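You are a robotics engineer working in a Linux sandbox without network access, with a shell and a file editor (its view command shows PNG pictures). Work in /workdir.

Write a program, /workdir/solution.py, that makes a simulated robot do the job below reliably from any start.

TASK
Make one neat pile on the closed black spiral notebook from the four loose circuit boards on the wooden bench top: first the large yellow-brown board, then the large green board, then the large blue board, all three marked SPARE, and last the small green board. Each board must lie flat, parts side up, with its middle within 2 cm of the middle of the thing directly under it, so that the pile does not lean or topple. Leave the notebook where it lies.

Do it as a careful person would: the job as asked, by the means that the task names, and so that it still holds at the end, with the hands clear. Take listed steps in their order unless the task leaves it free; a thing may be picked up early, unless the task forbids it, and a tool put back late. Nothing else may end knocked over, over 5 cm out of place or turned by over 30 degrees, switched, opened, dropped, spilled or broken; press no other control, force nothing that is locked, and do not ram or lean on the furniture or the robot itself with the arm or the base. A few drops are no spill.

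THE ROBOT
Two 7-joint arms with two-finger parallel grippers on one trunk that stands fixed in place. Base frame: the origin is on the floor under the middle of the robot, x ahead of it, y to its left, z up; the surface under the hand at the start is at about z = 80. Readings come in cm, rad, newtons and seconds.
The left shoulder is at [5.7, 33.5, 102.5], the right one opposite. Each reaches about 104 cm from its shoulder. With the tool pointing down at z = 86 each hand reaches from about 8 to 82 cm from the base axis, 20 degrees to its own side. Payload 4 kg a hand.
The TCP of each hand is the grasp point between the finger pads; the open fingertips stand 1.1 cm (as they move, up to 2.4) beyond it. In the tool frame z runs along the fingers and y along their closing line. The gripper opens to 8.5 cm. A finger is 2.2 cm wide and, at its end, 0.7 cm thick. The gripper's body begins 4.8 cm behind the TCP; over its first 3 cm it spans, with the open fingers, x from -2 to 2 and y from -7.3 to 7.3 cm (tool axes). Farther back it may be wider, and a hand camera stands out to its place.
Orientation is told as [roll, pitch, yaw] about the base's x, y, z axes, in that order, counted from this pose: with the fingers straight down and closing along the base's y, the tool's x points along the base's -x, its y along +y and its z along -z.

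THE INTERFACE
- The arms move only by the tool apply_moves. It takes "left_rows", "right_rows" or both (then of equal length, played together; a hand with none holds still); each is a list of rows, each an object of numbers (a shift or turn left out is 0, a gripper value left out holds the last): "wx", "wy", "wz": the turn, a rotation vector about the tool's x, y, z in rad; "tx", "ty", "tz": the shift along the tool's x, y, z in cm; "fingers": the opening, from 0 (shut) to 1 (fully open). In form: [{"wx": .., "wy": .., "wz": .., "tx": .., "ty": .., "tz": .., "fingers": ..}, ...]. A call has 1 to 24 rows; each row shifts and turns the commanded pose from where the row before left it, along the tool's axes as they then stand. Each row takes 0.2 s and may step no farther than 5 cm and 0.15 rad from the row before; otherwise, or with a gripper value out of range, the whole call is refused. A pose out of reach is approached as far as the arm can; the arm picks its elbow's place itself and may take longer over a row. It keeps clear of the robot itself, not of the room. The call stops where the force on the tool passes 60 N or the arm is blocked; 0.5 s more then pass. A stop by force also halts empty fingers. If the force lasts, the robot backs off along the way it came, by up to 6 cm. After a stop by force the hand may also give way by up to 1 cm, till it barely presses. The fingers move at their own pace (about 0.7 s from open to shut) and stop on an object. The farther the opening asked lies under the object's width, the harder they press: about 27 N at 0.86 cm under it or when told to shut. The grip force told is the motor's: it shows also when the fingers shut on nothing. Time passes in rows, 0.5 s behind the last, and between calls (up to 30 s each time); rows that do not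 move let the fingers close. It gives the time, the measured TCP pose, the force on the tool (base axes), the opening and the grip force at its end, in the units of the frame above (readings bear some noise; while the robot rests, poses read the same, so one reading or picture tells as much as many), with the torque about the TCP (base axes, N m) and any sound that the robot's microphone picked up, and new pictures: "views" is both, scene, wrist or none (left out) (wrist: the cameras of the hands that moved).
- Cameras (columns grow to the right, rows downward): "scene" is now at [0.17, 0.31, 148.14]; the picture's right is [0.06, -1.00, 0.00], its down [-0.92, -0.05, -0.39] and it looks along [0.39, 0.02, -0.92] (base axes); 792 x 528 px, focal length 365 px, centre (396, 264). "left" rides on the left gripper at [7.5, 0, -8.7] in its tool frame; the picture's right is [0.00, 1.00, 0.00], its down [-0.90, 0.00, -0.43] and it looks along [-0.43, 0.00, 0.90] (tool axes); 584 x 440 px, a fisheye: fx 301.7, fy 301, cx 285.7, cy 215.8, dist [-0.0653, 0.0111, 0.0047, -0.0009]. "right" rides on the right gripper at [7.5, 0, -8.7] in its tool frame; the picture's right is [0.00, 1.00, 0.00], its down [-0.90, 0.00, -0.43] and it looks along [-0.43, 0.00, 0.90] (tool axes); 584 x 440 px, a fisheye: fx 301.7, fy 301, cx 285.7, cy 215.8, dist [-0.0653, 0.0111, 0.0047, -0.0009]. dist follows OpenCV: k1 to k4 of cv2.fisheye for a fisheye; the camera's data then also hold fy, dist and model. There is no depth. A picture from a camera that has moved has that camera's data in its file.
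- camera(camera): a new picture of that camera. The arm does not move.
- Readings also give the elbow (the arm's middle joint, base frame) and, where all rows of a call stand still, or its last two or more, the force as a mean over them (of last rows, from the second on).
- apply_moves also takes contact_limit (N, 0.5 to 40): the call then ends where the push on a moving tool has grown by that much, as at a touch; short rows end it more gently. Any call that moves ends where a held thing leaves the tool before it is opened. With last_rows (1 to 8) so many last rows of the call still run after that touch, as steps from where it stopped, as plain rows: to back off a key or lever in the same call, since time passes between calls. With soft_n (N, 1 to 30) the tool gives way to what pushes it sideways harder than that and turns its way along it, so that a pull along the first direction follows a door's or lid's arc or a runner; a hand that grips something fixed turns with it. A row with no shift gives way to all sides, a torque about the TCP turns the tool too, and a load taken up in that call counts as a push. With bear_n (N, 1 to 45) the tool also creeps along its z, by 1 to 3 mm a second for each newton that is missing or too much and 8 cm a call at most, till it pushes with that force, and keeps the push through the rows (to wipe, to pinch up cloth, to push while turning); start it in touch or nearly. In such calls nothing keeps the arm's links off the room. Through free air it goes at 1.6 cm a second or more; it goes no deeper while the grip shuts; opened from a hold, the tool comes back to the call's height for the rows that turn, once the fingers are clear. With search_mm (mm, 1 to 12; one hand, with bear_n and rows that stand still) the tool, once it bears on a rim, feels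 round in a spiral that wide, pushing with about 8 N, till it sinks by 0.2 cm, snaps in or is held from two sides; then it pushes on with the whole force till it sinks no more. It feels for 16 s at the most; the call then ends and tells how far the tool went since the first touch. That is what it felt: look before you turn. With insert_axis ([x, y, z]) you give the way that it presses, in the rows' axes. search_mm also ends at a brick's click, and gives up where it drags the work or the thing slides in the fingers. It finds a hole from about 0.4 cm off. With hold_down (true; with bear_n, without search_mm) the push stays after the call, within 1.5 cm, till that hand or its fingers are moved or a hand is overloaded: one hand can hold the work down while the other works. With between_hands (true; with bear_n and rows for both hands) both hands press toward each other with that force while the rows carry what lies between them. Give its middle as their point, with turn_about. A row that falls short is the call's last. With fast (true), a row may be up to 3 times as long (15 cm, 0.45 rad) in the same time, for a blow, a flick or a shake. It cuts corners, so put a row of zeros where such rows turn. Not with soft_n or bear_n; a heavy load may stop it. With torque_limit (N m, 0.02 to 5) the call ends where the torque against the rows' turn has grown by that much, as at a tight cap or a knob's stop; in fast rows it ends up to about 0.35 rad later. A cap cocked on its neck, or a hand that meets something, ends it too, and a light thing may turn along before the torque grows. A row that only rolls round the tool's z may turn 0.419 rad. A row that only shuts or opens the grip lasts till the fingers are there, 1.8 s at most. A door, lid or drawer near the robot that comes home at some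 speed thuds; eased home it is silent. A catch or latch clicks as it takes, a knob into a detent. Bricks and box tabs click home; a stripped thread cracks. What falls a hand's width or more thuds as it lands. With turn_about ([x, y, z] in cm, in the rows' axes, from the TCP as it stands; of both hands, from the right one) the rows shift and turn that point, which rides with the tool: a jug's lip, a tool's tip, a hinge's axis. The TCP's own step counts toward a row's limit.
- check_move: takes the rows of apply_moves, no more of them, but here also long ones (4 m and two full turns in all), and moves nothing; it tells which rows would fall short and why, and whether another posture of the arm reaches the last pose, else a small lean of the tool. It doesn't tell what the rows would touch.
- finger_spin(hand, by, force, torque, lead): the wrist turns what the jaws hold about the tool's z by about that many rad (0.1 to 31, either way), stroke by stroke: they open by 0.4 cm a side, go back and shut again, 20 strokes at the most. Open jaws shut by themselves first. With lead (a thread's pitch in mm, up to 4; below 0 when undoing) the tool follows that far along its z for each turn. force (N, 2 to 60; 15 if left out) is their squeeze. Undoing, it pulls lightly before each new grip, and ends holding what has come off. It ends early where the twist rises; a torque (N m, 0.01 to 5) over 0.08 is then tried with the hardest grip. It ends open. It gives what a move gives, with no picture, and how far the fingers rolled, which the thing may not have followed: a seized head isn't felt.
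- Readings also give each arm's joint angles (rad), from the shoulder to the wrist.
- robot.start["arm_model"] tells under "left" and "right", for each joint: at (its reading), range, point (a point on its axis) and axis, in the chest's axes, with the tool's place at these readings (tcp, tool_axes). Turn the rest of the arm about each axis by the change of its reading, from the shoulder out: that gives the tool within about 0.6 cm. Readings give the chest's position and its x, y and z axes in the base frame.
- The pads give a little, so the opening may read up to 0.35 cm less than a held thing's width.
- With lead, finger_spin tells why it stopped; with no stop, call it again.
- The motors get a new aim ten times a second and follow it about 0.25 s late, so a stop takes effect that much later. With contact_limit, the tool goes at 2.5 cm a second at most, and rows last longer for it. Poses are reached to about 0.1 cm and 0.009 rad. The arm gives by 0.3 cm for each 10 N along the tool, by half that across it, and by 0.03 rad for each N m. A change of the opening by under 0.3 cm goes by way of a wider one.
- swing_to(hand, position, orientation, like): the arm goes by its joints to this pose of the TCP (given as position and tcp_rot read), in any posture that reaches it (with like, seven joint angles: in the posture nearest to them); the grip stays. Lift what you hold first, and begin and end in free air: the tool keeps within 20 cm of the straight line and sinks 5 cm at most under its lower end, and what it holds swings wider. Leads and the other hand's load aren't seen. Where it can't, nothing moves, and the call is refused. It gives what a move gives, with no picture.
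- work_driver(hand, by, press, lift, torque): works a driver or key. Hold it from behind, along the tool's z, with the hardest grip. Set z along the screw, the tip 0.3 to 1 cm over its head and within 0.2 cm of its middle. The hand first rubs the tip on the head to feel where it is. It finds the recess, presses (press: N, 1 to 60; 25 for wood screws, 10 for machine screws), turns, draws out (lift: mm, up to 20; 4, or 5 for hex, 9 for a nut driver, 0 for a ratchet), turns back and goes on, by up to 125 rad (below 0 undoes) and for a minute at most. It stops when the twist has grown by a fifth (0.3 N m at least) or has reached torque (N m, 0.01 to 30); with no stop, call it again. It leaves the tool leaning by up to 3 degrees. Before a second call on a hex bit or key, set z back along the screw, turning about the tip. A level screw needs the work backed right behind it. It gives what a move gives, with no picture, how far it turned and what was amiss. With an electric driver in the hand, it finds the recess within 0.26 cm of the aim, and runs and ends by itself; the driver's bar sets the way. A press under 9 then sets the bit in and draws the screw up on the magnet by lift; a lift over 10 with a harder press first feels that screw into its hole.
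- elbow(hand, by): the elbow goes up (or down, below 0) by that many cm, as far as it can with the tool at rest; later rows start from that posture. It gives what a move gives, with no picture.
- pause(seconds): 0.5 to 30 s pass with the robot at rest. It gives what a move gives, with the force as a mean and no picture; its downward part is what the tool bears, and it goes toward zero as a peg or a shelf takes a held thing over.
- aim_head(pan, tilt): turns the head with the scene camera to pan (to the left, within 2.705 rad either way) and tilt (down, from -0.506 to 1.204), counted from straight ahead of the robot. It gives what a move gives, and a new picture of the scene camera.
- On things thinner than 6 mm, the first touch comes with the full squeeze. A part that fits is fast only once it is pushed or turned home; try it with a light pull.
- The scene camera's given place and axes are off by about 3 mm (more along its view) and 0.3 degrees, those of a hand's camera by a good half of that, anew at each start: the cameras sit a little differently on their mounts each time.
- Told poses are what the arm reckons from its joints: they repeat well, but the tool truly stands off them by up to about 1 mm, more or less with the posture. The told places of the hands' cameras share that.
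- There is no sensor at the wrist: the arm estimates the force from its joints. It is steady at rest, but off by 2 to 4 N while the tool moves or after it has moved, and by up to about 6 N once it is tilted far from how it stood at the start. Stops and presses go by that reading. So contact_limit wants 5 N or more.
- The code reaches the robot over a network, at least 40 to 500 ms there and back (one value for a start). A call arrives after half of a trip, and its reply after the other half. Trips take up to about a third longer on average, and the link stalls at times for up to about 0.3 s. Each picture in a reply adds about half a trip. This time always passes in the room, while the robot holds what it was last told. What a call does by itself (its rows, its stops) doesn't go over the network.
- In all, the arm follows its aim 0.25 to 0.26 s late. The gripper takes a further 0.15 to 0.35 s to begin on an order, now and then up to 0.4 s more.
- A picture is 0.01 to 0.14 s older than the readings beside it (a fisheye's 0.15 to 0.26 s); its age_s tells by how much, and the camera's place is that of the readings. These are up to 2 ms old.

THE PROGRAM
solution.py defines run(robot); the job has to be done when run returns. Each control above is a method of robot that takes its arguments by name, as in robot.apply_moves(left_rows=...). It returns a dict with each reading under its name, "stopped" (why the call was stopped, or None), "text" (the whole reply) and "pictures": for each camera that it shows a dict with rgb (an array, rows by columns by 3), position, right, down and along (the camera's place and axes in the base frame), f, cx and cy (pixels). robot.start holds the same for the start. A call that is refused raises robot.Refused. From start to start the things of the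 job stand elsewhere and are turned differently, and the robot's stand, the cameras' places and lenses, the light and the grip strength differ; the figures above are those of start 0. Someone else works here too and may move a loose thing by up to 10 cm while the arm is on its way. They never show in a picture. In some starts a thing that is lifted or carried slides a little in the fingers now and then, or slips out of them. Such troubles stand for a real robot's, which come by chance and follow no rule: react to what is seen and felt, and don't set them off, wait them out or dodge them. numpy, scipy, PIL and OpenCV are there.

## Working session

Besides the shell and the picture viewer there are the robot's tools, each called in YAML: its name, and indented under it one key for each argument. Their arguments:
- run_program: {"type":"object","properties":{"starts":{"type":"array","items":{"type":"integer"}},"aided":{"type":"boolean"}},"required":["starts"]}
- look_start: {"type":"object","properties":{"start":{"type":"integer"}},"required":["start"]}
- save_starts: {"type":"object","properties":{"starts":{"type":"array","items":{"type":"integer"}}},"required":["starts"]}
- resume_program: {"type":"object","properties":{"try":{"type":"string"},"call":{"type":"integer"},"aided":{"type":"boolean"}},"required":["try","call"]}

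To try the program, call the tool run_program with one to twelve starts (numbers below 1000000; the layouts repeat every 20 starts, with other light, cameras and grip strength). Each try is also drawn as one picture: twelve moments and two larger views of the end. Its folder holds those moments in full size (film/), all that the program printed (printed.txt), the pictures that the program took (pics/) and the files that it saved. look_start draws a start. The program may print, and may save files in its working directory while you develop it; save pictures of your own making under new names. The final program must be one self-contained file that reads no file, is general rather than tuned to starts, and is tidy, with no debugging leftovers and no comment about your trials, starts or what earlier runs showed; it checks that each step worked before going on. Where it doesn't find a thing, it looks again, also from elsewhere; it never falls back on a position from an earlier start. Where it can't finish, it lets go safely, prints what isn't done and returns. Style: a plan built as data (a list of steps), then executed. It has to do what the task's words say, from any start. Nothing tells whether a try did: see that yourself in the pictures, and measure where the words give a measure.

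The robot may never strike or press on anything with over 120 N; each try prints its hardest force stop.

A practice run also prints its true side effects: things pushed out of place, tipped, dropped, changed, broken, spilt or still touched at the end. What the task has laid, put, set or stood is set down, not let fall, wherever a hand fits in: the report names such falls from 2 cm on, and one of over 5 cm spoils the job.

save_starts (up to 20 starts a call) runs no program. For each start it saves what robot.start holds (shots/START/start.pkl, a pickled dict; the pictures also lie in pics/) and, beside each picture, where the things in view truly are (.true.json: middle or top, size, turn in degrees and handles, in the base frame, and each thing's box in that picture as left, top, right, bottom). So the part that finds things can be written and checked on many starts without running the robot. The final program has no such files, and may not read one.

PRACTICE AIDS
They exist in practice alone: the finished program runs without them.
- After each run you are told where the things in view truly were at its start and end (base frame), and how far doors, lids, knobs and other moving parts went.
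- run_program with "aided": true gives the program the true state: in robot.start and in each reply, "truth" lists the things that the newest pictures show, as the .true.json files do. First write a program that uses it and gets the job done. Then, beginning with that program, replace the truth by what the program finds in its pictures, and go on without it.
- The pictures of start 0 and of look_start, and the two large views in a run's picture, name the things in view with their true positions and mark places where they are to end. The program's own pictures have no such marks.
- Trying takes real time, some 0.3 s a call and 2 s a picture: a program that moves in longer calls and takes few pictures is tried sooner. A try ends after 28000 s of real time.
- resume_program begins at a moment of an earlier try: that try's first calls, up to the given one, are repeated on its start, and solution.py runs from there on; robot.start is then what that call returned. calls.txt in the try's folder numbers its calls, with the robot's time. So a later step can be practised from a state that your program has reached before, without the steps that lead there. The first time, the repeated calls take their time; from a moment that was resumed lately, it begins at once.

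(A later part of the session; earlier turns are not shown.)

```bash
cd /workdir && ls && cat build.sh && wc -l src/* && cat src/a_model.py src/b_plan.py src/c_geometry.py
```

```text
build.sh
col.py
dbg.py
ev0.py
ev1.py
explib.py
final.py
geo.py
hull.py
pics
runs
shots
show.py
solution.py
src
start0
tri.py
vis.py
#!/bin/bash
cd /workdir
cat src/a_model.py src/b_plan.py src/c_geometry.py src/d_vision.py src/e_arm.py src/f_job.py > final.py
if [ "$1" = final ]; then cp final.py solution.py; else cat final.py src/z_debug.py > solution.py; fi
python3 -c "import ast;ast.parse(open('solution.py').read())"
  130 src/a_model.py
   22 src/b_plan.py
   46 src/c_geometry.py
  197 src/d_vision.py
  111 src/e_arm.py
  322 src/f_job.py
   68 src/z_debug.py
  896 total
"""Pile the four circuit boards on the notebook.

The large boards are wider than the jaws, so every board is carried by a tall part near its
middle. Things are found by colour and outline, and their poses by fitting the edges of a model
to the pictures. Lengths are in cm, angles in rad, poses are 4 x 4 matrices in the base frame.
"""
from contextlib import suppress
from dataclasses import dataclass
from functools import cached_property
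from itertools import takewhile

import cv2
import numpy as np
from scipy.spatial.transform import Rotation

# ---------------------------------------------------------------------------------- the things

BENCH = 80.0
WORK_AREA = (20.0, 76.0, -80.0, 80.0)  # x from, x to, y from, y to
CHIP_SIDE, CHIP_TOP = 1.55, 0.36
CORE_LENGTH, CORE_WIDTH, CORE_TOP = 0.8, 2.0, 1.56
OUTLINE, LIGHT_INSIDE, DARK_INSIDE = 0, 1, -1


@dataclass(frozen=True)
class Thing:
    """A flat thing. Its frame lies in the middle of its underside, with x along its length."""
    name: str
    colour: str
    length: float
    width: float
    face: float = 0.16        # height of the upper face
    capacitors: tuple = ()    # x, y, radius, top
    transformers: tuple = ()  # x, y
    chips: tuple = ()         # x, y
    handle: tuple = ()        # x, y, width of the part to hold it by
    grips: tuple = (0, np.pi)  # the hand's headings in which its fingers fit between the parts

    @cached_property
    def top(self):
        return max([self.face] + [c[3] for c in self.capacitors]
                   + [CORE_TOP for _ in self.transformers])

    @cached_property
    def edges(self):
        """Points on the edges seen from above, their outward normals and their kinds."""
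        rows = list(rectangle_edges(0, 0, self.face, self.length, self.width,
                                    self.width / 18, OUTLINE))
        for x, y in self.chips:
            rows += rectangle_edges(x, y, CHIP_TOP, CHIP_SIDE, CHIP_SIDE, 0.5, DARK_INSIDE)
        for x, y in self.transformers:
            rows += rectangle_edges(x, y, CORE_TOP, CORE_LENGTH, CORE_WIDTH, 0.5, DARK_INSIDE)
        for x, y, radius, top in self.capacitors:
            for angle in np.arange(6) * np.pi / 3:
                nx, ny = np.cos(angle), np.sin(angle)
                rows.append((x + 0.8 * radius * nx, y + 0.8 * radius * ny, top,
                             nx, ny, 0, LIGHT_INSIDE))
        rows = np.array(rows)
        return rows[:, :3], rows[:, 3:6], rows[:, 6]

    def corners(self, pose):
        signs = np.array([(1, 1, 0), (-1, 1, 0), (-1, -1, 0), (1, -1, 0)])
        return apply(pose, signs * (self.length / 2, self.width / 2, 0))

    def summit(self, pose):
        """The height that nothing of the thing rises above."""
        tops = [(x, y, top) for x, y, _, top in self.capacitors]
        tops += [(x, y, CORE_TOP) for x, y in self.transformers]
        heights = apply(pose, np.reshape(tops, (-1, 3)))[:, 2]
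        return max([*heights, *(self.corners(pose)[:, 2] + self.face)])

    def count_within(self, pose, points, margin):
        """How many of the points lie in or under the thing, or within the margin of it."""
        x, y, z = apply(np.linalg.inv(pose), points).T
        beyond = np.max([abs(x) - self.length / 2, abs(y) - self.width / 2, z - self.top], axis=0)
        return int((beyond < margin).sum())


def rectangle_edges(x, y, z, length, width, spacing, kind):
    for sign in (-1, 1):
        for t in spread(length, spacing):
            yield x + t, y + sign * width / 2, z, 0, sign, 0, kind
        for t in spread(width, spacing):
            yield x + sign * length / 2, y + t, z, sign, 0, 0, kind


def spread(span, spacing):
    count = max(1, int(span / spacing))
    return ((np.arange(count) + 0.5) / count - 0.5) * span * 0.95


NOTEBOOK = Thing("notebook", "black", 21.0, 15.1, face=1.25)
YELLOW = Thing(
    "large yellow-brown board", "yellow", 16.0, 11.0,
    capacitors=((5.4, -4.1, 0.45, 1.41), (3.0, -4.1, 0.55, 1.55), (0.6, -4.1, 0.6, 1.71),
                (3.0, 0.7, 0.45, 1.23), (-1.8, 0.7, 0.6, 1.58), (-4.2, -1.7, 0.55, 1.64),
                (-4.2, -4.1, 0.48, 1.8)),
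    transformers=((-4.2, 3.1),), chips=((0.6, 0.7), (-1.8, -1.7)), handle=(-1.8, 0.7, 1.2))
GREEN = Thing(
    "large green board", "green", 16.0, 11.0,
    capacitors=((5.4, 0.7, 0.47, 1.69), (5.4, -1.7, 0.42, 1.3), (3.0, -1.7, 0.58, 1.5),
                (0.6, 0.7, 0.45, 1.72), (-4.2, 0.7, 0.45, 1.48), (-6.6, -1.7, 0.52, 1.13)),
    transformers=((-4.2, -4.1),), chips=((-1.8, 0.7), (-1.8, -1.7), (-4.2, -1.7)),
    handle=(0.6, 0.7, 0.9))
BLUE = Thing(
    "large blue board", "blue", 16.0, 11.0,
    capacitors=((3.0, 3.1, 0.42, 1.75), (3.0, 0.7, 0.55, 1.46), (3.0, -4.1, 0.45, 1.17),
                (-6.6, 3.1, 0.42, 1.41), (-6.6, -1.7, 0.58, 1.53)),
    transformers=((5.4, -1.7), (0.6, 0.7), (-1.8, 3.1), (-1.8, -4.1), (-6.6, -4.1)),
    handle=(0.6, 0.7, 1.9))
SMALL = Thing(
    "small green board", "green", 7.0, 5.0,
    transformers=((0.9, 1.3),), chips=((0.9, -1.1),), handle=(0.9, 1.3, 1.9),
    grips=(0, np.pi, np.pi / 2, -np.pi / 2))

FULL_OPENING = 8.5
FINGERTIP = 2.42  # how far the nearly shut fingers reach beyond the TCP


def hand_solids(opening):
    """Corners of the fingers, linkages and palm in the hand's frame (z up, jaws along y)."""
    gap = opening / 2
    tip = -FINGERTIP + 1.3 * (opening / FULL_OPENING) ** 3
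    finger = ((gap - 0.1, tip), (gap + 1, tip), (gap + 1.7, tip + 2), (gap + 1.7, 7), (gap - 0.1, 7))
    linkage = ((gap, tip + 3.8), (gap + 3.8, tip + 3.8), (8, 6), (gap, 7))
    palm = ((0, 4.8), (7.3, 4.8), (7.3, 7.5), (0, 7.5))
    return [np.array([(x, side * y, z) for x in (-half, half) for y, z in profile])
            for profile, half in ((finger, 1.15), (linkage, 1.3), (palm, 2.0)) for side in (-1, 1)]


# ------------------------------------------------------------------------------------ the plan


@dataclass(frozen=True)
class Layer:
    """A board of the pile, and its place in the frame of the thing under it."""
    board: Thing
    under: Thing
    offset: tuple
    turns: tuple


# A board rests on the parts of the one below. The offsets put its weight between the parts of
# most even height; the small board bridges three transformers, for which it lies crosswise.
LAYERS = (
    Layer(YELLOW, NOTEBOOK, (0.0, 0.0), (0.0, np.pi)),
    Layer(GREEN, YELLOW, (-0.95, -0.65), (0.0,)),
    Layer(BLUE, GREEN, (-0.2, -0.8), (0.0,)),
    Layer(SMALL, BLUE, (-0.7, -0.5), (-np.pi / 2, np.pi / 2)),
)
PLAN = [("survey",), *(("stack", layer) for layer in LAYERS), ("clear_hands",)]

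# ------------------------------------------------------------------------------------ geometry


def make_pose(position, yaw=0.0, roll=0.0, pitch=0.0):
    pose = np.eye(4)
    pose[:3, :3] = Rotation.from_euler("xyz", (roll, pitch, yaw)).as_matrix()
    pose[:3, 3] = position
    return pose


def apply(pose, points):
    return np.asarray(points, float) @ pose[:3, :3].T + pose[:3, 3]


def heading(pose):
    return np.arctan2(pose[1, 0], pose[0, 0])


def tilt(pose):
    return np.arccos(np.clip(pose[2, 2], -1, 1))


def wrap(angle):
    return (angle + np.pi) % (2 * np.pi) - np.pi


def apart(a, b):
    """The level distance between two poses."""
    return np.linalg.norm(a[:2, 3] - b[:2, 3])


def near(a, b, distance):
    return apart(a, b) < distance and abs(wrap(heading(a) - heading(b))) < 0.1


def raised(pose, by):
    return make_pose((0, 0, by)) @ pose


def overlap(thing, pose, other, other_pose, margin=0.0):
    """Whether two things cover each other, or come within the margin, seen from above."""
    boxes = [(tuple(p[:2, 3]), (t.length + margin, t.width + margin), np.degrees(heading(p)))
             for t, p in ((thing, pose), (other, other_pose))]
    return cv2.rotatedRectangleIntersection(*boxes)[0] != cv2.INTERSECT_NONE
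```

```bash
cd /workdir && cat src/d_vision.py
```

```text
# -------------------------------------------------------------------------------------- vision

WOOD = np.array([0.60, 0.45, 0.33])  # pictures are balanced so that the bench has this colour
GOOD = 1.65                          # the score of a sighting that needs no second thought
LENS_CIRCLE = 305                    # px of a fisheye picture that are lit
# How firmly a round of fitting keeps x, y, z and the turns about them.
LEVEL = np.array([0.3, 0.3, 1e3, 1e4, 1e4, 2])
FIRM = np.array([0.3, 0.3, 15, 150, 150, 2])
LOOSE = np.array([0.3, 0.3, 2, 15, 15, 2])
# Ways to fit, from near to far; each round tells how far edges are sought, and how firmly.
FINISH = ((0.4, LOOSE), (0.3, LOOSE), (0.25, LOOSE))
SCHEDULES = (((0.5, FIRM), *FINISH),
             ((1.5, LEVEL), (0.9, LEVEL), (0.5, FIRM), *FINISH),
             ((1.5, FIRM), (1.2, LOOSE), (0.9, LOOSE), (0.6, LOOSE), *FINISH))


def ramp(values, zero, one):
    return np.clip((values - zero) / (one - zero), 0, 1)


@dataclass
class Sighting:
    pose: np.ndarray
    seen: float     # share of the outline that is in view
    outline: float  # share of the outline in view that lies on an edge
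    parts: float    # the same for the edges of the parts

    @property
    def score(self):
        return self.outline + self.parts

    @property
    def sure(self):
        return self.seen > 0.25 and min(self.outline, self.parts) > 0.45 and self.score > 1.15


class View:
    """A picture with its camera; for a hand's camera, also that hand's pose and opening."""

    def __init__(self, picture, hand_pose=None, opening=0.0):
        self.camera = picture
        rgb = cv2.GaussianBlur(picture["rgb"].astype(np.float32) / 255, (0, 0), 0.8)
        self.free = np.ones(rgb.shape[:2], np.float32)
        if hand_pose is not None:
            self.mask_hand(hand_pose, opening)
        hue, saturation, value = cv2.split(cv2.cvtColor(rgb, cv2.COLOR_RGB2HSV))
        wood = (hue > 15) & (hue < 33) & (saturation > 0.3) & (value > 0.35) & (self.free > 0)
        if wood.mean() > 0.03:
            rgb *= (WOOD / np.median(rgb[wood], axis=0)).astype(np.float32)
        self.rgb = rgb
        hue, saturation, value = cv2.split(cv2.cvtColor(rgb, cv2.COLOR_RGB2HSV))
        chroma = saturation * value
        self.colours = {
            "yellow": ramp(hue, 31, 36) * ramp(hue, 75, 60) * ramp(chroma, 0.08, 0.16),
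            "green": ramp(hue, 60, 80) * ramp(hue, 190, 170) * ramp(chroma, 0.025, 0.06),
            "blue": ramp(hue, 185, 200) * ramp(hue, 260, 245) * ramp(chroma, 0.05, 0.1),
            "black": ramp(saturation, 0.36, 0.24) * ramp(value, 0.62, 0.48),
        }

    def mask_hand(self, pose, opening):
        rows, columns = np.indices(self.free.shape)
        self.free[np.hypot(columns - self.camera["cx"], rows - self.camera["cy"]) > LENS_CIRCLE] = 0
        for solid in hand_solids(opening):
            cv2.fillConvexPoly(self.free, cv2.convexHull(np.int32(self.project(apply(pose, solid)))), 0)

    def project(self, points):
        camera = self.camera
        rays = points - np.asarray(camera["position"])
        x, y, z = (rays @ np.asarray(camera[axis]) for axis in ("right", "down", "along"))
        if camera.get("model") == "fisheye":
            radius = np.maximum(np.hypot(x, y), 1e-9)
            angle = np.minimum(np.arctan2(radius, z), 1.5)
            scale = angle * np.polyval([*camera["dist"][::-1], 1], angle ** 2) / radius
        else:
            scale = 1 / np.maximum(z, 1e-3)
        return np.stack([camera["cx"] + camera["f"] * x * scale,
                         camera["cy"] + camera.get("fy", camera["f"]) * y * scale], -1)

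    @staticmethod
    def sample(image, pixels):
        return cv2.remap(image, pixels.astype(np.float32), None, cv2.INTER_LINEAR)

    def candidates(self, thing, level, count=2, cell=0.4):
        """Level poses at which a rectangle of the thing's size and colour stands out."""
        xs, ys = np.arange(*WORK_AREA[:2], cell), np.arange(*WORK_AREA[2:], cell)
        grid = np.stack(np.meshgrid(xs, ys, [level + thing.face], indexing="ij"), -1)[:, :, 0]
        pixels = self.project(grid)
        free = self.sample(self.free, pixels)
        evidence = self.sample(self.colours[thing.colour], pixels) * free + 0.3 * (1 - free)
        size = int(np.hypot(thing.length, thing.width) / 2 / cell) + 5
        dx, dy = (np.indices((2 * size + 1,) * 2) - size) * cell
        yaws = np.arange(-12, 12) * np.pi / 24
        scores = []
        for yaw in yaws:
            beyond = np.maximum(abs(dx * np.cos(yaw) + dy * np.sin(yaw)) - thing.length / 2,
                                abs(dy * np.cos(yaw) - dx * np.sin(yaw)) - thing.width / 2)
            inside, around = beyond < 0, (beyond > 0.2) & (beyond < 1.4)
            kernel = inside / inside.sum() - 1.8 * around / around.sum()
            scores.append(cv2.filter2D(evidence, -1, kernel))
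        scores = np.array(scores)
        for _ in range(count):
            turn, i, j = np.unravel_index(scores.argmax(), scores.shape)
            if scores[turn, i, j] < 0.15:
                return
            yield make_pose((xs[i], ys[j], level), yaws[turn])
            scores[:, np.hypot(grid[..., 0] - xs[i], grid[..., 1] - ys[j]) < thing.width / 2] = 0

    def match_edges(self, thing, pose, reach):
        """Seek each of the model's edge points along its normal in the picture."""
        points, normals, kinds = thing.edges
        pixels = self.project(apply(pose, points))
        tangents = self.project(apply(pose, points + 0.1 * np.cross(normals, (0, 0, 1)))) - pixels
        outward = self.project(apply(pose, points + 0.1 * normals)) - pixels
        across = tangents[:, ::-1] * (1, -1) / (np.linalg.norm(tangents, axis=1)[:, None] + 1e-9)
        across *= np.sign((across * outward).sum(1, keepdims=True))
        scale = np.median(np.linalg.norm(outward, axis=1)) / 0.1
        span = max(2.5, reach * scale)
        flank = int(max(6, span))
        steps = np.arange(-int(2 * span) - flank, int(2 * span) + flank + 1) / 2
        lines = pixels[:, None] + steps[:, None] * across[:, None]
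        rgb = self.sample(self.rgb, lines)
        change = np.roll(rgb, 2, 1) - np.roll(rgb, -2, 1)
        own = self.sample(self.colours[thing.colour], lines)
        inner = np.r_[np.ones(flank - 1) / (flank - 1), np.zeros(flank + 2)][None]
        inside, outside = cv2.filter2D(own, -1, inner), cv2.filter2D(own, -1, inner[:, ::-1])
        border = np.linalg.norm(change, axis=2) * (0.25 + 0.75 * inside) * ramp(outside, 0.8, 0.2)
        value = rgb.max(2)
        contrast = (np.roll(value, 2, 1) - np.roll(value, -2, 1)) * kinds[:, None]
        response = np.where(kinds[:, None] == OUTLINE, border, contrast)
        response, steps = response[:, flank:-flank], steps[flank:-flank]
        best = (response * np.exp(-0.5 * (steps / span) ** 2)).argmax(1).clip(1, len(steps) - 2)
        before, peak, after = (response[np.arange(len(best)), best + k] for k in (-1, 0, 1))
        bend = np.minimum(before - 2 * peak + after, -1e-6)
        shift = steps[best] + np.clip(0.25 * (before - after) / bend, -0.5, 0.5)
        in_view = self.sample(self.free, lines[:, flank:-flank]).min(1) > 0.99
        return pixels + shift[:, None] * across, across, shift, in_view, peak > 0.015, scale

    def improve(self, thing, pose, reach, stiffness):
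        """One round of moving the pose so that the model's edges lie on the picture's."""
        points, _, kinds = thing.edges
        targets, across, _, in_view, found, scale = self.match_edges(thing, pose, reach)
        use = in_view & found & ((kinds == OUTLINE) | (reach <= 0.6))
        if use.sum() < 10:
            return pose

        def misses(change):
            pixels = self.project(apply(nudged(pose, change), points[use]))
            return ((pixels - targets[use]) * across[use]).sum(1)

        slopes = np.stack([(misses(e) - misses(-e)) / 2e-3 for e in np.eye(6) * 1e-3], 1)
        start, change = misses(np.zeros(6)), np.zeros(6)
        for share in (0.8, 0.6, 0.4, 0.3, 0.25, 0.25):
            miss = start + slopes @ change
            weights = 1 / (1 + (miss / max(0.8, share * reach * scale)) ** 2) ** 2
            normal = slopes.T @ (slopes * weights[:, None]) + np.diag(stiffness ** 2)
            change = -np.linalg.solve(normal, slopes.T @ (weights * start))
        return nudged(pose, change)

    def rate(self, thing, pose):
        _, _, shift, in_view, found, scale = self.match_edges(thing, pose, 0.35)
        hit = found & (abs(shift) < max(1.2, (0.12 if thing.handle else 0.3) * scale))
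        is_outline = thing.edges[2] == OUTLINE
        outline, parts = in_view & is_outline, in_view & ~is_outline
        on_outline = hit[outline].sum() / max(1, outline.sum())
        on_parts = hit[parts].mean() if parts.sum() >= 12 else 0.8 * on_outline
        return Sighting(pose, outline.sum() / is_outline.sum(), on_outline, on_parts)

    def fit(self, thing, guess):
        """The best sighting of the thing near a guess. The notebook is taken to lie level."""
        sightings, level = [], thing is NOTEBOOK
        for schedule in SCHEDULES[:2] if level else SCHEDULES:
            pose = guess
            for reach, stiffness in schedule:
                pose = self.improve(thing, pose, reach, LEVEL if level else stiffness)
            sightings.append(self.rate(thing, pose))
            if sightings[-1].score > GOOD:
                break
        return max(sightings, key=lambda s: s.score)

    def search(self, thing, heights):
        """Sightings of the thing anywhere in the picture, either way round."""
        return [self.fit(thing, pose @ make_pose((0, 0, 0), turn))
                for height in heights for pose in self.candidates(thing, height)
                for turn in (0, np.pi)]


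def nudged(pose, change):
    result = pose.copy()
    result[:3, :3] = Rotation.from_rotvec(change[3:]).as_matrix() @ pose[:3, :3]
    result[:3, 3] += change[:3]
    return result


def best_of(sightings):
    return max((s for s in sightings if s.sure), key=lambda s: s.score + s.seen / 2, default=None)
```

```bash
cd /workdir && cat src/e_arm.py src/z_debug.py
```

```text
# ------------------------------------------------------------------------------------ the arms

TO_TOOL = np.array([-1, 1, -1])  # from the hand's frame to the tool's
REST_JOINTS = (-0.75, 0.55, -1.15, 1.4, 0.5, 1.5, 2.5)  # elbow outwards
WRIST_RANGE = (-0.3, 4.7)        # yaw in that posture, counted towards the hand's own side
TOUCH = 6.0                      # N


class Setback(Exception):
    """A part of a step did not work out; the step is tried again."""


class Arm:
    """One arm. Both share their readings, since every reply tells of both."""

    def __init__(self, robot, name, readings):
        self.robot, self.name, self.readings = robot, name, readings
        self.side = 1 if name == "left" else -1
        self.rest_pose = make_pose((48.0, 36.0 * self.side, BENCH + 28.0))
        self.resting = False

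    @property
    def pose(self):
        roll, pitch, yaw = self.readings[f"{self.name}_tcp_rot"]
        return make_pose(self.readings[f"{self.name}_position"], yaw, roll, pitch)

    @property
    def opening(self):
        return self.readings[f"{self.name}_grip_width"]

    def wrist(self, pose):
        """The yaw of a pose, unwrapped about the middle of the wrist's range."""
        middle = np.mean(WRIST_RANGE)
        return middle + wrap(self.side * heading(pose) - middle)

    def rows_through(self, poses, step, opening=None):
        def coordinates(pose):
            roll, pitch, _ = Rotation.from_matrix(pose[:3, :3]).as_euler("xyz")
            return np.array([*pose[:3, 3], self.side * self.wrist(pose), roll, pitch])

        rows, here = [], self.pose
        fingers = {} if opening is None else {"fingers": opening / FULL_OPENING}
        for goal in poses:
            start, end = coordinates(here), coordinates(goal)
            count = max(1, np.linalg.norm((end - start)[:3]) / step,
                        np.abs((end - start)[3:]).sum() / 0.14)
            for point in np.linspace(start, end, int(np.ceil(count)) + 1)[1:]:
                there = make_pose(point[:3], *point[3:])
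                move = np.linalg.inv(here) @ there
                turn = Rotation.from_matrix(move[:3, :3]).as_rotvec()
                values = map(float, (*(move[:3, 3] * TO_TOOL), *(turn * TO_TOOL)))
                rows.append(dict(zip(("tx", "ty", "tz", "wx", "wy", "wz"), values), **fingers))
                here = there
        return rows

    def play(self, rows, **options):
        """Play the rows; tell why they were stopped, if they were."""
        self.resting = False
        for first in range(0, len(rows), 24):
            options[f"{self.name}_rows"] = rows[first:first + 24]
            reply = self.robot.apply_moves(**options)
            self.readings.update(reply)
            if reply["stopped"]:
                return reply["stopped"]
        return None

    def move(self, *poses, step=4.0, opening=None):
        """Go through the poses in straight lines, and come to rest at the last."""
        stopped = self.play(self.rows_through(poses, step, opening) + [{"tz": 0.0}])
        if stopped:
            raise Setback(stopped)
        miss = np.linalg.norm((self.pose - poses[-1])[:3, 3])
        if miss > 1.0 or abs(wrap(heading(self.pose) - heading(poses[-1]))) > 0.05:
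            raise Setback(f"the {self.name} hand fell short of its aim")

    def feel_to(self, pose, step=0.12):
        """Creep towards the pose; tell whether something was touched on the way."""
        return bool(self.play(self.rows_through([pose], step), contact_limit=TOUCH))

    def rise_to(self, height):
        if self.pose[2, 3] < height - 0.3:
            self.play(self.rows_through([raised(self.pose, height - self.pose[2, 3])], 3.0))

    def travel(self, pose, safe_height, opening=None):
        """Take the empty hand to the pose, moving sideways only above the safe height."""
        self.rise_to(safe_height)
        above = raised(pose, max(0.0, safe_height - pose[2, 3]))
        self.move(above, pose, opening=opening)

    def rest(self):
        """Park the hand high at its own side, in the posture that gives the wrist its range."""
        if self.resting:
            return
        self.rise_to(self.rest_pose[2, 3])
        try:
            self.readings.update(self.robot.swing_to(
                hand=self.name, position=self.rest_pose[:3, 3].tolist(),
                orientation=[0.0, 0.0, 0.0], like=list(REST_JOINTS)))
        except self.robot.Refused:
            self.move(self.rest_pose)
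        else:
            self.resting = True

    def set_opening(self, opening):
        self.play([{"fingers": opening / FULL_OPENING}])

    def view(self):
        picture = self.robot.camera(camera=self.name)["pictures"][self.name]
        return View(picture, self.pose, self.opening)




# ======================= DEV ONLY
import pickle as _pk, sys as _sys
_LOG=[]; _STATE={}; _DEV=open('dev.txt','w'); _print=print
def print(*a):
    _print(*a,file=_DEV,flush=True)
    if not str(a[0]).startswith('  '): _print(*[str(x)[:110] for x in a])
def _truth_of(thing,pose):
    T=_STATE.get('truth')
    if not T: return None
    T=T['things'] if isinstance(T,dict) else T
    nm={'notebook':'notebook','small green board':'scrap'}.get(thing.name,'spare c')
    c=apply(pose,(0,0,thing.top/2)); T=[t for t in T if nm in t['name']]
    if not T: return None
    t=min(T,key=lambda t:np.linalg.norm(np.array(t['centre'])-c))
    e=c-t['centre']
    return 'err %5.2f %5.2f %5.2f yaw %4.1f tilt %.1f/%d'%(*e,np.degrees(wrap(heading(pose)-np.radians(t['yaw']-90))),np.degrees(tilt(pose)),t['tilt'])
_init=View.__init__
def _vinit(self,picture,hand_pose=None,opening=0.0):
    _init(self,picture,hand_pose,opening)
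    p=dict(picture); p['rgb']=cv2.imencode('.png',picture['rgb'])[1]
    _LOG.append(dict(pic=p,hand=hand_pose,opening=opening,truth=_STATE.get('truth'),fits=[],call=_STATE.get('n'))); self.log=_LOG[-1]; self.idx=len(_LOG)-1
View.__init__=_vinit
_fit=View.fit
def _vfit(self,thing,pose):
    s=_fit(self,thing,pose); reaches=None; level=thing is NOTEBOOK
    chain=[];f=_sys._getframe(1)
    while f and len(chain)<5: chain.append(f.f_code.co_name); f=f.f_back
    chain=[c for c in chain if not c.startswith('<')]
    self.log['fits'].append((thing.name,pose,reaches,level,s.pose,chain))
    if 'search' not in chain or (s.sure and 'find' not in chain):
        print('  v%d c%d t%.0f %-14s %-6s seen %.2f o %.2f p %.2f @%5.1f %5.1f %5.2f %4.0f t%.1f %s'%(self.idx,_STATE.get('n',0),_STATE.get('t',0),'/'.join(chain[:2]),thing.name.replace('large ','')[:5],s.seen,s.outline,s.parts,*s.pose[:3,3],np.degrees(heading(s.pose)),np.degrees(tilt(s.pose)),_truth_of(thing,s.pose) or ''))
    return s
View.fit=_vfit
class _Proxy:
    def __init__(s,r): s._r=r; s.start=r.start; s.Refused=r.Refused
    def __getattr__(s,k):
        f=getattr(s._r,k)
        def g(**kw):
            r=f(**kw); _STATE['n']=_STATE.get('n',0)+1
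            if 'time_s' in r: _STATE['t']=r['time_s']
            if r.get('pictures'): _STATE['truth']=r.get('truth')
            if r.get('stopped') and 'as much as was asked' not in r['stopped']: print('  STOP',_STATE['n'],r['stopped'][:200])
            for key in r:
                if 'sound' in key or 'heard' in key: print('  SOUND',_STATE['n'],r[key])
            return r
        return g
_ih=Job.in_hand
def _inh(self,expected):
    h=_ih(self,expected); p=apply(h,(*self.held.handle[:2],self.held.face))
    print('  hold %s handle at %.2f %.2f %.2f tilt %.1f yaw %.1f w %.2f'%(self.held.name[:11],p[0],p[1],p[2]+FINGERTIP,np.degrees(tilt(h)),np.degrees(heading(h)),self.arm.opening)); return h
Job.in_hand=_inh
_rest=Arm.rest
def _r(self):
    was=self.resting; _rest(self)
    if not was: print('  rest',self.name,self.resting,self.readings[self.name+'_joint angles'],self.readings['stopped'])
Arm.rest=_r
_run=run
def run(robot):
    try: _run(_Proxy(robot))
    finally:
        _pk.dump(_LOG,open('log.pkl','wb'))
        r=robot.aim_head(pan=0.0,tilt=1.0); T=r.get('truth')
        if T:
            T=T['things'] if isinstance(T,dict) else T
            T=sorted([t for t in T if 'circuit' in t['name'] or 'noteb' in t['name']],key=lambda t:t['centre'][2])
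            print('END '+' | '.join('%.2f t%d z%.1f'%(np.hypot(*(np.array(b['centre'])-a['centre'])[:2]),b['tilt'],b['centre'][2]) for a,b in zip(T,T[1:])))
```

```bash
cd /workdir && cat src/f_job.py
```

```text
# ------------------------------------------------------------------------------------- the job

CARRY_HEIGHT = BENCH + 2.8  # underside of a carried board, clear of what lies on the bench
CLEARANCE = 1.6             # between a carried board and the pile
JAW_PLAY = 1.6              # how much wider than the handle the jaws open
MOST_OFF_PLACE = 0.6        # a board farther from its place is set down anew
MOST_OFF_MIDDLE = 1.8       # middle to middle; the task allows 2 cm
MOST_TILT = np.radians(7)
MOST_SETBACKS = 16


class Undone(Setback):
    """The work of the step before no longer holds."""


class Job:
    def __init__(self, robot):
        self.robot = robot
        readings = dict(robot.start)
        self.arms = [Arm(robot, name, readings) for name in ("left", "right")]
        self.arm = self.arms[0]  # the one at work
        self.where = {}          # the pose in which each thing was last seen
        self.origin = {}         # the pose in which each board last lay clear on the bench
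        self.pile = []           # the layers that are done
        self.held = None         # the board in the jaws
        self.lost = None         # a board that left the jaws away from its place

    # ---- reckoning

    def piled(self):
        return [NOTEBOOK, *(layer.board for layer in self.pile)]

    def covers(self, thing, pose, others, margin=0.0):
        return any(overlap(thing, pose, other, self.where[other], margin) for other in others)

    def summit(self, things):
        return max([BENCH, *(thing.summit(self.where[thing]) for thing in things)])

    def safe_height(self):
        """A height of the TCP at which the fingers pass over everything on the bench."""
        return max(BENCH + 8, self.summit(self.where) + 2) + FINGERTIP

    def heights_for(self, thing):
        """The heights at which a thing may lie: on the bench, or on the pile."""
        if thing is NOTEBOOK or NOTEBOOK not in self.where:
            return [BENCH]
        return [BENCH, self.summit(other for other in self.piled() if other is not thing)]

    def place_for(self, layer):
        """The level pose for the layer's board on the thing under it, turned the least."""
        under = self.where[layer.under]
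        yaw = min((heading(under) + turn for turn in layer.turns),
                  key=lambda a: abs(wrap(a - heading(self.where[layer.board]))))
        return make_pose(apply(under, (*layer.offset, layer.under.top)), yaw)

    def fault(self, layer, fussy=False):
        """What is wrong with the way the layer's board lies, if anything."""
        pose, place = self.where[layer.board], self.place_for(layer)
        if apart(pose, self.where[layer.under]) > MOST_OFF_MIDDLE:
            return f"is not on the middle of the {layer.under.name}"
        if tilt(pose) > MOST_TILT or abs(pose[2, 3] - place[2, 3]) > 0.9:
            return f"does not lie flat on the {layer.under.name}"
        if fussy and not near(pose, place, MOST_OFF_PLACE):
            return "lies askew"
        return None

    def grip_for(self, board, place):
        """The hand's pose in the board's frame: clear of the pile, and easy on the wrist."""
        x, y, width = board.handle
        hand = np.vstack(hand_solids(width + JAW_PLAY))

        def cost(grip):
            start, end = self.where[board] @ grip, place @ grip
            turns = np.array([self.arm.wrist(start), self.arm.wrist(end)])
            excess = abs(turns - turns.clip(*WRIST_RANGE)).sum()
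            bumps = sum(other.count_within(self.where[other], apply(start, hand), 0.5)
                        for other in self.piled()[1:] if other is not board)
            return 30 * excess + 3 * bumps + np.ptp(turns) + 0.2 * turns[0] + 2 * abs(grip[1, 0])

        return min((make_pose((x, y, board.face + FINGERTIP), turn) for turn in board.grips), key=cost)

    # ---- looking

    def wide_views(self):
        """Ever more pictures of the bench: from the hands at rest, the head, and other places."""
        self.clear_hands()
        for arm in self.arms:
            yield arm.view()
        yield View(self.robot.camera(camera="scene")["pictures"]["scene"])
        for x, y in ((48, 0), (46, 22), (46, 55), (60, 35)):
            for arm in self.arms:
                self.hand_over_to(arm)
                arm.travel(make_pose((x, y * arm.side, BENCH + 24)), self.safe_height())
                yield arm.view()

    def find(self, things):
        """Find the things roughly, wherever they lie."""
        sightings = {thing: [] for thing in things}
        for count, view in enumerate(self.wide_views(), 1):
            for thing, found in sightings.items():
                found += view.search(thing, self.heights_for(thing))
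            if count >= 3 and all(map(best_of, sightings.values())):
                break
        for thing, found in sightings.items():
            if not best_of(found):
                raise Setback(f"the {thing.name} is nowhere to be seen")
            self.where[thing] = best_of(found).pose

    def spot(self, view, thing):
        """Bring the thing's pose up to date from one picture; tell whether it showed."""
        sightings = [view.fit(thing, self.where[thing])]
        if not (sightings[0].sure and sightings[0].score > GOOD):
            sightings += view.search(thing, self.heights_for(thing))
        best = best_of(sightings)
        if best:
            self.where[thing] = best.pose
        return best is not None

    def inspect(self, thing, yaw):
        """Measure the thing's pose from above, following it if it has moved."""
        for aside in (0, 0, 0, 5, -5):
            expected, safe = self.where[thing], self.safe_height()
            height = max(expected[2, 3] + 0.85 * thing.length, safe)
            self.arm.travel(make_pose((*expected[:2, 3], height), yaw) @ make_pose((4.2, aside, 0)), safe)
            view = self.arm.view()
            if not self.spot(view, thing):
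                arm = self.arm
                self.find([thing])
                self.hand_over_to(arm)
            elif apart(self.where[thing], expected) < 4:
                return view
        raise Setback(f"there is no clear view of the {thing.name}")

    def in_hand(self, expected):
        """The pose of the held board in the hand's frame."""
        arm, board = self.arm, self.held
        if arm.opening < board.handle[2] / 2:
            raise Setback(f"the {board.name} has left the jaws")
        sighting = arm.view().fit(board, arm.pose @ expected)
        if not sighting.sure:
            raise Setback(f"the {board.name} does not show in the hand")
        self.where[board] = sighting.pose
        return np.linalg.inv(arm.pose) @ sighting.pose

    # ---- handling

    def hand_over_to(self, arm):
        """Make this the arm at work, with the other one out of its way."""
        for other in self.arms:
            if other is not arm:
                other.rest()
        self.arm = arm

    def choose_arm(self, board):
        leftwards = self.where[board][1, 3] - self.where[NOTEBOOK][1, 3]
        self.hand_over_to(self.arm if abs(leftwards) < 6 else self.arms[int(leftwards < 0)])

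    def reach_for(self, board, place):
        """Bring the open jaws down on both sides of the board's handle."""
        arm = self.arm
        for _ in range(4):
            grip, planned = self.grip_for(board, place), self.where[board]
            arm.travel(planned @ grip @ make_pose((0, 0, 2.8)), self.safe_height(),
                       opening=board.handle[2] + JAW_PLAY)
            if not self.spot(arm.view(), board):
                self.inspect(board, heading(arm.pose))
            elif near(self.where[board], planned, 0.7):
                break
        else:
            raise Setback(f"the {board.name} does not lie still")
        seat = self.where[board] @ grip
        arm.move(seat @ make_pose((0, 0, 2.3)))
        if not arm.feel_to(seat @ make_pose((0, 0, 0.9)), step=0.35):
            arm.feel_to(seat @ make_pose((0, 0, -0.7)))
        if (np.linalg.inv(seat) @ arm.pose)[2, 3] > 0.75:
            raise Setback(f"the fingers met something above the {board.name}")
        arm.move(arm.pose @ make_pose((0, 0, 0.2)))

    def pick_up(self, board, place):
        """Take the board by its handle and lift it; return its pose in the hand's frame."""
        self.reach_for(board, place)
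        arm = self.arm
        sighting = arm.view().fit(board, self.where[board])
        if not (sighting.sure and near(sighting.pose, self.where[board], 0.6)):
            raise Setback(f"the {board.name} is not between the fingers")
        if not self.covers(board, sighting.pose, self.piled()):
            self.origin[board] = make_pose((*sighting.pose[:2, 3], BENCH), heading(sighting.pose))
        self.held = board
        arm.set_opening(0.0)
        hold = np.linalg.inv(arm.pose) @ sighting.pose
        lift = max(CARRY_HEIGHT - board.corners(sighting.pose)[:, 2].min(), CLEARANCE)
        arm.move(raised(arm.pose, lift), step=1.0)
        return self.in_hand(hold)

    def carry(self, hold, place):
        """Bring the held board over its place: low over the bench, then higher over the pile."""
        arm, board = self.arm, self.held
        start = self.where[board]
        ahead, across = (place - start)[:2, 3]
        bend = (place[0, 3], start[1, 3] + np.clip(across, -abs(ahead), abs(ahead)))
        legs = np.linspace(start[:2, 3], bend, 30), np.linspace(bend, place[:2, 3], 90)
        way = (make_pose((*point, start[2, 3]), heading(start)) for point in np.vstack(legs))
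        obstacles = self.piled()[1:] or self.piled()
        low = list(takewhile(lambda pose: not self.covers(board, pose, obstacles, 2.0), way))
        if low and apart(low[-1], start) > 2:
            arm.move(*(pose @ np.linalg.inv(hold) for pose in low[29:30] + low[-1:]), step=3.0)
            hold = self.in_hand(hold)
        here = self.where[board]
        height = max(here[2, 3], self.summit(self.piled()) + CLEARANCE)
        high = (make_pose((*here[:2, 3], height), heading(here)),
                make_pose((*place[:2, 3], height), heading(here)),
                make_pose((*place[:2, 3], height), heading(place)))
        arm.move(*(pose @ np.linalg.inv(hold) for pose in high), step=3.0)
        return self.in_hand(hold)

    def set_down(self, hold, place):
        """Lower the held board till it bears on its place, and let go."""
        arm, board = self.arm, self.held
        for _ in range(4):
            seat = place @ np.linalg.inv(hold)
            arm.move(raised(seat, 0.9), step=0.6)
            if not arm.feel_to(raised(seat, -1.2)):
                raise Setback(f"nothing bears the {board.name}")
            hold = self.in_hand(hold)
            if near(self.where[board], place, 0.35):
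                self.let_go()
                return
            arm.move(raised(arm.pose, 1.0), step=0.6)
            hold = self.in_hand(hold)
        raise Setback(f"the {board.name} keeps sliding in the jaws")

    def let_go(self):
        board, self.held = self.held, None
        self.arm.set_opening(board.handle[2] + JAW_PLAY)
        self.arm.move(self.arm.pose @ make_pose((0, 0, 2.8)), step=1.0)

    def transfer(self, board, place):
        hold = self.pick_up(board, place)
        self.set_down(self.carry(hold, place), place)

    def make_safe(self):
        """Set down what is still held, and take the hands away."""
        if self.held:
            self.lost = self.held
            if self.arm.opening > self.held.handle[2] / 2:
                pose = self.arm.pose
                self.arm.feel_to(raised(pose, BENCH + FINGERTIP - pose[2, 3]), step=0.2)
            self.let_go()
        self.clear_hands()

    def check_base(self, layer, view):
        """See that what lies under the board is in order; if not, take the board off it."""
        board, under = layer.board, layer.under
        if under is NOTEBOOK:
            in_order = self.spot(view, under)
        else:
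            sighting = view.fit(under, self.where[under])
            if sighting.sure:
                self.where[under] = sighting.pose
            in_order = not self.fault(self.pile[-1])
        if not in_order and board in self.origin:
            self.transfer(board, self.origin[board])
        return in_order

    # ---- the steps of the plan

    def survey(self):
        self.find([NOTEBOOK, *(layer.board for layer in LAYERS)])

    def stack(self, layer):
        """Look, and move the layer's board, till it is seen to lie as it should."""
        board, under = layer.board, layer.under
        if self.lost:
            self.find([self.lost])
            self.lost = None
        for moves in range(5):
            self.choose_arm(board)
            place = self.place_for(layer)
            grip = self.grip_for(board, place)
            on_pile = self.covers(board, self.where[board], [under])
            if not on_pile:
                self.inspect(under, heading(place @ grip))
                if self.pile and self.fault(self.pile[-1]):
                    raise Undone(f"the {under.name} {self.fault(self.pile.pop())}")
            view = self.inspect(board, heading(self.where[board] @ grip))
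            if on_pile and not self.check_base(layer, view):
                continue
            if not self.fault(layer, fussy=moves < 3):
                self.pile.append(layer)
                return
            self.choose_arm(board)
            self.transfer(board, self.place_for(layer))
        raise Setback(f"the {board.name} is not seen to lie as it should")

    def clear_hands(self):
        for arm in sorted(self.arms, key=lambda other: other is not self.arm):
            arm.rest()


def run(robot):
    job = Job(robot)
    index, setbacks, shaken = 0, 0, False
    while index < len(PLAN) and setbacks <= MOST_SETBACKS:
        action, *arguments = PLAN[index]
        try:
            if shaken:
                job.make_safe()
            getattr(job, action)(*arguments)
            index, shaken = index + 1, False
        except (Setback, robot.Refused) as setback:
            print(f"Setback: {setback}")
            index -= isinstance(setback, Undone)
            setbacks, shaken = setbacks + 1, True
    if shaken:
        with suppress(Setback, robot.Refused):
            job.make_safe()
    for layer in LAYERS[len(job.pile):]:
        print(f"Not done: the {layer.board.name} is not set on the {layer.under.name}.")
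    if index == len(PLAN):
        print("The four boards are piled on the notebook.")
    elif len(job.pile) == len(LAYERS):
        print("Not done: the hands could not be taken clear.")
```

```bash
cd /workdir && ls runs; for d in runs/009_*; do echo == $d; grep -E "rest|hold|Setback|STOP|SOUND|END" $d/dev.txt | cut -c1-170; done
```

```text
002_start0
003_start0
004_start0
005_start0
006_start0
007_start0
008_start1
008_start2
008_start3
008_start4
009_start3
009_start4
009_start5
009_start6
== runs/009_start3
  rest left True [-0.815, 0.513, -1.229, 1.414, 0.478, 1.548, 2.761] None
  rest right True [-0.82, 0.518, -1.243, 1.412, 0.487, 1.552, 2.751] None
  hold large yello handle at 0.05 -0.18 -0.26 tilt 0.7 yaw 0.4 w 1.20
  hold large yello handle at 0.07 -0.17 -0.24 tilt 0.6 yaw 0.3 w 1.20
  hold large yello handle at 0.01 -0.03 -0.24 tilt 0.4 yaw 0.5 w 1.20
  hold large yello handle at 0.01 -0.05 -0.19 tilt 0.5 yaw 0.6 w 1.20
  rest right True [-0.82, 0.52, -1.246, 1.412, 0.489, 1.552, 2.751] None
  hold large green handle at 0.01 0.01 -0.52 tilt 0.3 yaw 179.8 w 0.92
Setback: the large green board has left the jaws
  rest left True [-0.812, 0.515, -1.232, 1.414, 0.485, 1.55, 2.758] None
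  hold large green handle at 0.05 -0.03 -0.47 tilt 0.4 yaw 180.0 w 0.92
  hold large green handle at 0.15 0.01 -0.48 tilt 0.8 yaw 179.8 w 0.92
  hold large green handle at 0.10 0.05 -0.43 tilt 1.8 yaw 179.2 w 0.92
  hold large blue  handle at 0.04 -0.06 -0.48 tilt 0.3 yaw 179.9 w 1.88
  hold large blue  handle at 0.06 -0.03 -0.46 tilt 0.5 yaw 179.9 w 1.88
  hold large blue  handle at 0.10 0.04 -0.45 tilt 0.4 yaw 179.9 w 1.88
  hold large blue  handle at 0.09 0.03 -0.42 tilt 1.0 yaw 179.5 w 1.88
  rest left True [-0.82, 0.524, -1.25, 1.412, 0.494, 1.553, 2.744] None
  hold small green handle at 0.11 -0.00 -0.41 tilt 0.5 yaw -179.3 w 1.93
  hold small green handle at 0.14 0.01 -0.38 tilt 0.5 yaw -179.3 w 1.93
  hold small green handle at -0.00 0.05 -0.75 tilt 9.4 yaw -179.5 w 1.88
  hold small green handle at -0.19 0.04 -0.53 tilt 8.7 yaw 179.5 w 1.88
  rest right True [-0.824, 0.522, -1.253, 1.415, 0.494, 1.55, 2.745] None
END 0.22 t0 z82.2 | 1.08 t2 z83.9 | 0.81 t1 z85.6 | 0.78 t1 z87.2
== runs/009_start4
  rest left True [-0.826, 0.52, -1.25, 1.415, 0.489, 1.55, 2.752] None
  rest right True [-0.82, 0.522, -1.246, 1.41, 0.489, 1.553, 2.752] None
  hold large yello handle at 0.01 -0.16 -0.11 tilt 0.4 yaw -0.0 w 1.20
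  hold large yello handle at 0.01 -0.19 -0.11 tilt 0.6 yaw -0.0 w 1.20
  hold large yello handle at -0.04 -0.17 -0.09 tilt 0.7 yaw -0.0 w 1.20
  rest right True [-0.826, 0.518, -1.251, 1.417, 0.49, 1.546, 2.745] None
  STOP 51 stopped in row 5 (left hand): the held thing left the tool; the commanded pose is now the measured one
Setback: stopped in row 5 (left hand): the held thing left the tool; the commanded pose is now the measured one
  rest left True [-0.822, 0.517, -1.244, 1.415, 0.487, 1.546, 2.752] None
  hold large green handle at -0.05 -0.03 -0.40 tilt 0.3 yaw 0.5 w 0.93
  hold large green handle at -0.04 -0.02 -0.35 tilt 0.8 yaw 0.5 w 0.93
  hold large green handle at -0.02 0.01 -0.36 tilt 1.1 yaw 0.4 w 0.93
  hold large blue  handle at 0.00 0.03 -0.36 tilt 0.4 yaw -0.2 w 1.88
  hold large blue  handle at 0.04 -0.04 -0.30 tilt 0.4 yaw -0.1 w 1.88
  hold large blue  handle at 0.00 0.02 -0.30 tilt 0.3 yaw 0.1 w 1.88
  hold large blue  handle at 0.00 0.02 -0.28 tilt 0.2 yaw 0.0 w 1.88
  rest left True [-0.826, 0.511, -1.239, 1.419, 0.48, 1.541, 2.758] None
  hold small green handle at 0.16 0.09 -0.15 tilt 0.0 yaw -179.8 w 1.88
  STOP 125 stopped in row 11 (right hand): the held thing left the tool; the commanded pose is now the measured one
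Setback: stopped in row 11 (right hand): the held thing left the tool; the commanded pose is now the measured one
  rest right True [-0.819, 0.518, -1.246, 1.415, 0.49, 1.548, 2.751] None
  hold small green handle at 0.03 0.09 -0.22 tilt 0.7 yaw -179.9 w 1.88
  STOP 147 stopped in row 11 (right hand): the held thing left the tool; the commanded pose is now the measured one
Setback: stopped in row 11 (right hand): the held thing left the tool; the commanded pose is now the measured one
  rest right True [-0.819, 0.517, -1.239, 1.415, 0.487, 1.548, 2.749] None
  hold small green handle at 0.15 0.08 -0.27 tilt 0.5 yaw -179.7 w 1.88
  hold small green handle at 0.16 0.15 -0.26 tilt 0.3 yaw -179.7 w 1.88
  hold small green handle at 0.01 -0.05 0.05 tilt 2.4 yaw 179.1 w 1.88
  hold small green handle at 0.17 0.01 -0.06 tilt 0.9 yaw -178.7 w 1.88
  rest right True [-0.826, 0.525, -1.257, 1.414, 0.496, 1.555, 2.747] None
END 0.20 t0 z82.2 | 1.17 t2 z83.9 | 0.82 t1 z85.6 | 0.85 t1 z87.2
== runs/009_start5
  rest left True [-0.82, 0.513, -1.236, 1.415, 0.482, 1.546, 2.758] None
  rest right True [-0.819, 0.52, -1.248, 1.414, 0.492, 1.552, 2.749] None
  hold large yello handle at -0.08 -0.23 -0.26 tilt 0.3 yaw 179.9 w 1.20
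  hold large yello handle at -0.06 -0.23 -0.23 tilt 0.1 yaw 179.7 w 1.20
  hold large yello handle at -0.19 -0.21 -0.23 tilt 0.3 yaw 179.7 w 1.20
  hold large yello handle at -0.18 -0.23 -0.23 tilt 0.2 yaw 179.6 w 1.20
  rest right True [-0.822, 0.529, -1.262, 1.412, 0.499, 1.557, 2.738] None
  hold large green handle at -0.02 -0.14 -0.47 tilt 0.5 yaw -0.3 w 0.91
  hold large green handle at -0.01 -0.09 -0.43 tilt 0.4 yaw -0.4 w 0.91
  hold large green handle at -0.12 -0.02 -0.40 tilt 1.0 yaw -0.4 w 0.91
  hold large green handle at -0.13 -0.04 -0.44 tilt 0.7 yaw -0.5 w 0.91
  hold large blue  handle at -0.04 -0.10 -0.41 tilt 0.2 yaw -0.3 w 1.88
  hold large blue  handle at -0.04 -0.09 -0.40 tilt 0.3 yaw -0.1 w 1.88
  hold large blue  handle at -0.10 -0.01 -0.39 tilt 0.3 yaw -0.1 w 1.88
  hold large blue  handle at -0.11 0.00 -0.43 tilt 0.3 yaw -0.1 w 1.88
  rest left True [-0.822, 0.527, -1.257, 1.412, 0.497, 1.557, 2.744] None
  hold small green handle at 0.07 -0.07 -0.30 tilt 1.3 yaw -0.3 w 1.92
  hold small green handle at 0.07 -0.05 -0.31 tilt 0.6 yaw -0.3 w 1.92
  hold small green handle at -0.09 -0.05 -0.21 tilt 2.1 yaw -0.2 w 1.92
  hold small green handle at -0.10 -0.02 -0.13 tilt 1.2 yaw -0.1 w 1.88
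  rest right True [-0.82, 0.51, -1.23, 1.415, 0.476, 1.541, 2.759] None
END 0.10 t0 z82.2 | 1.26 t2 z83.9 | 0.78 t1 z85.6 | 0.85 t1 z87.2
== runs/009_start6
  rest left True [-0.855, 0.614, -1.419, 1.412, 0.606, 1.614, 2.641] None
  rest right True [-0.826, 0.52, -1.251, 1.415, 0.49, 1.55, 2.751] None
  hold large yello handle at -0.03 -0.11 -0.48 tilt 0.2 yaw 0.1 w 1.19
  hold large yello handle at -0.04 -0.11 -0.47 tilt 0.4 yaw -0.1 w 1.19
  hold large yello handle at 0.10 -0.06 -0.45 tilt 0.6 yaw 0.1 w 1.19
  hold large yello handle at 0.12 -0.06 -0.46 tilt 0.6 yaw 0.0 w 1.19
  rest right True [-0.81, 0.517, -1.23, 1.41, 0.483, 1.552, 2.754] None
  hold large green handle at 0.04 -0.15 -0.37 tilt 0.4 yaw -179.9 w 0.92
  hold large green handle at 0.05 -0.18 -0.37 tilt 0.2 yaw -179.8 w 0.92
  hold large green handle at 0.16 -0.24 -0.35 tilt 0.6 yaw -179.7 w 0.92
  hold large green handle at 0.21 -0.24 -0.31 tilt 0.8 yaw -179.7 w 0.92
  hold large blue  handle at 0.07 -0.20 -0.35 tilt 0.2 yaw -179.7 w 1.87
  hold large blue  handle at 0.05 -0.21 -0.35 tilt 0.1 yaw -179.7 w 1.87
  hold large blue  handle at 0.20 -0.25 -0.27 tilt 0.4 yaw -179.8 w 1.87
  hold large blue  handle at 0.19 -0.28 -0.28 tilt 0.5 yaw -179.8 w 1.87
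  rest left True [-0.824, 0.529, -1.264, 1.412, 0.501, 1.557, 2.733] None
  hold small green handle at -0.07 -0.11 -0.43 tilt 1.1 yaw -0.6 w 1.90
  hold small green handle at -0.06 -0.10 -0.40 tilt 0.7 yaw -0.7 w 1.90
  hold small green handle at -0.17 -0.14 -0.30 tilt 2.4 yaw -0.6 w 1.90
  hold small green handle at -0.20 -0.11 -0.25 tilt 0.9 yaw -1.0 w 1.90
  rest right True [-0.822, 0.517, -1.241, 1.414, 0.483, 1.548, 2.761] None
END 0.14 t0 z82.2 | 1.08 t2 z83.9 | 0.71 t1 z85.6 | 0.92 t1 z87.2
```

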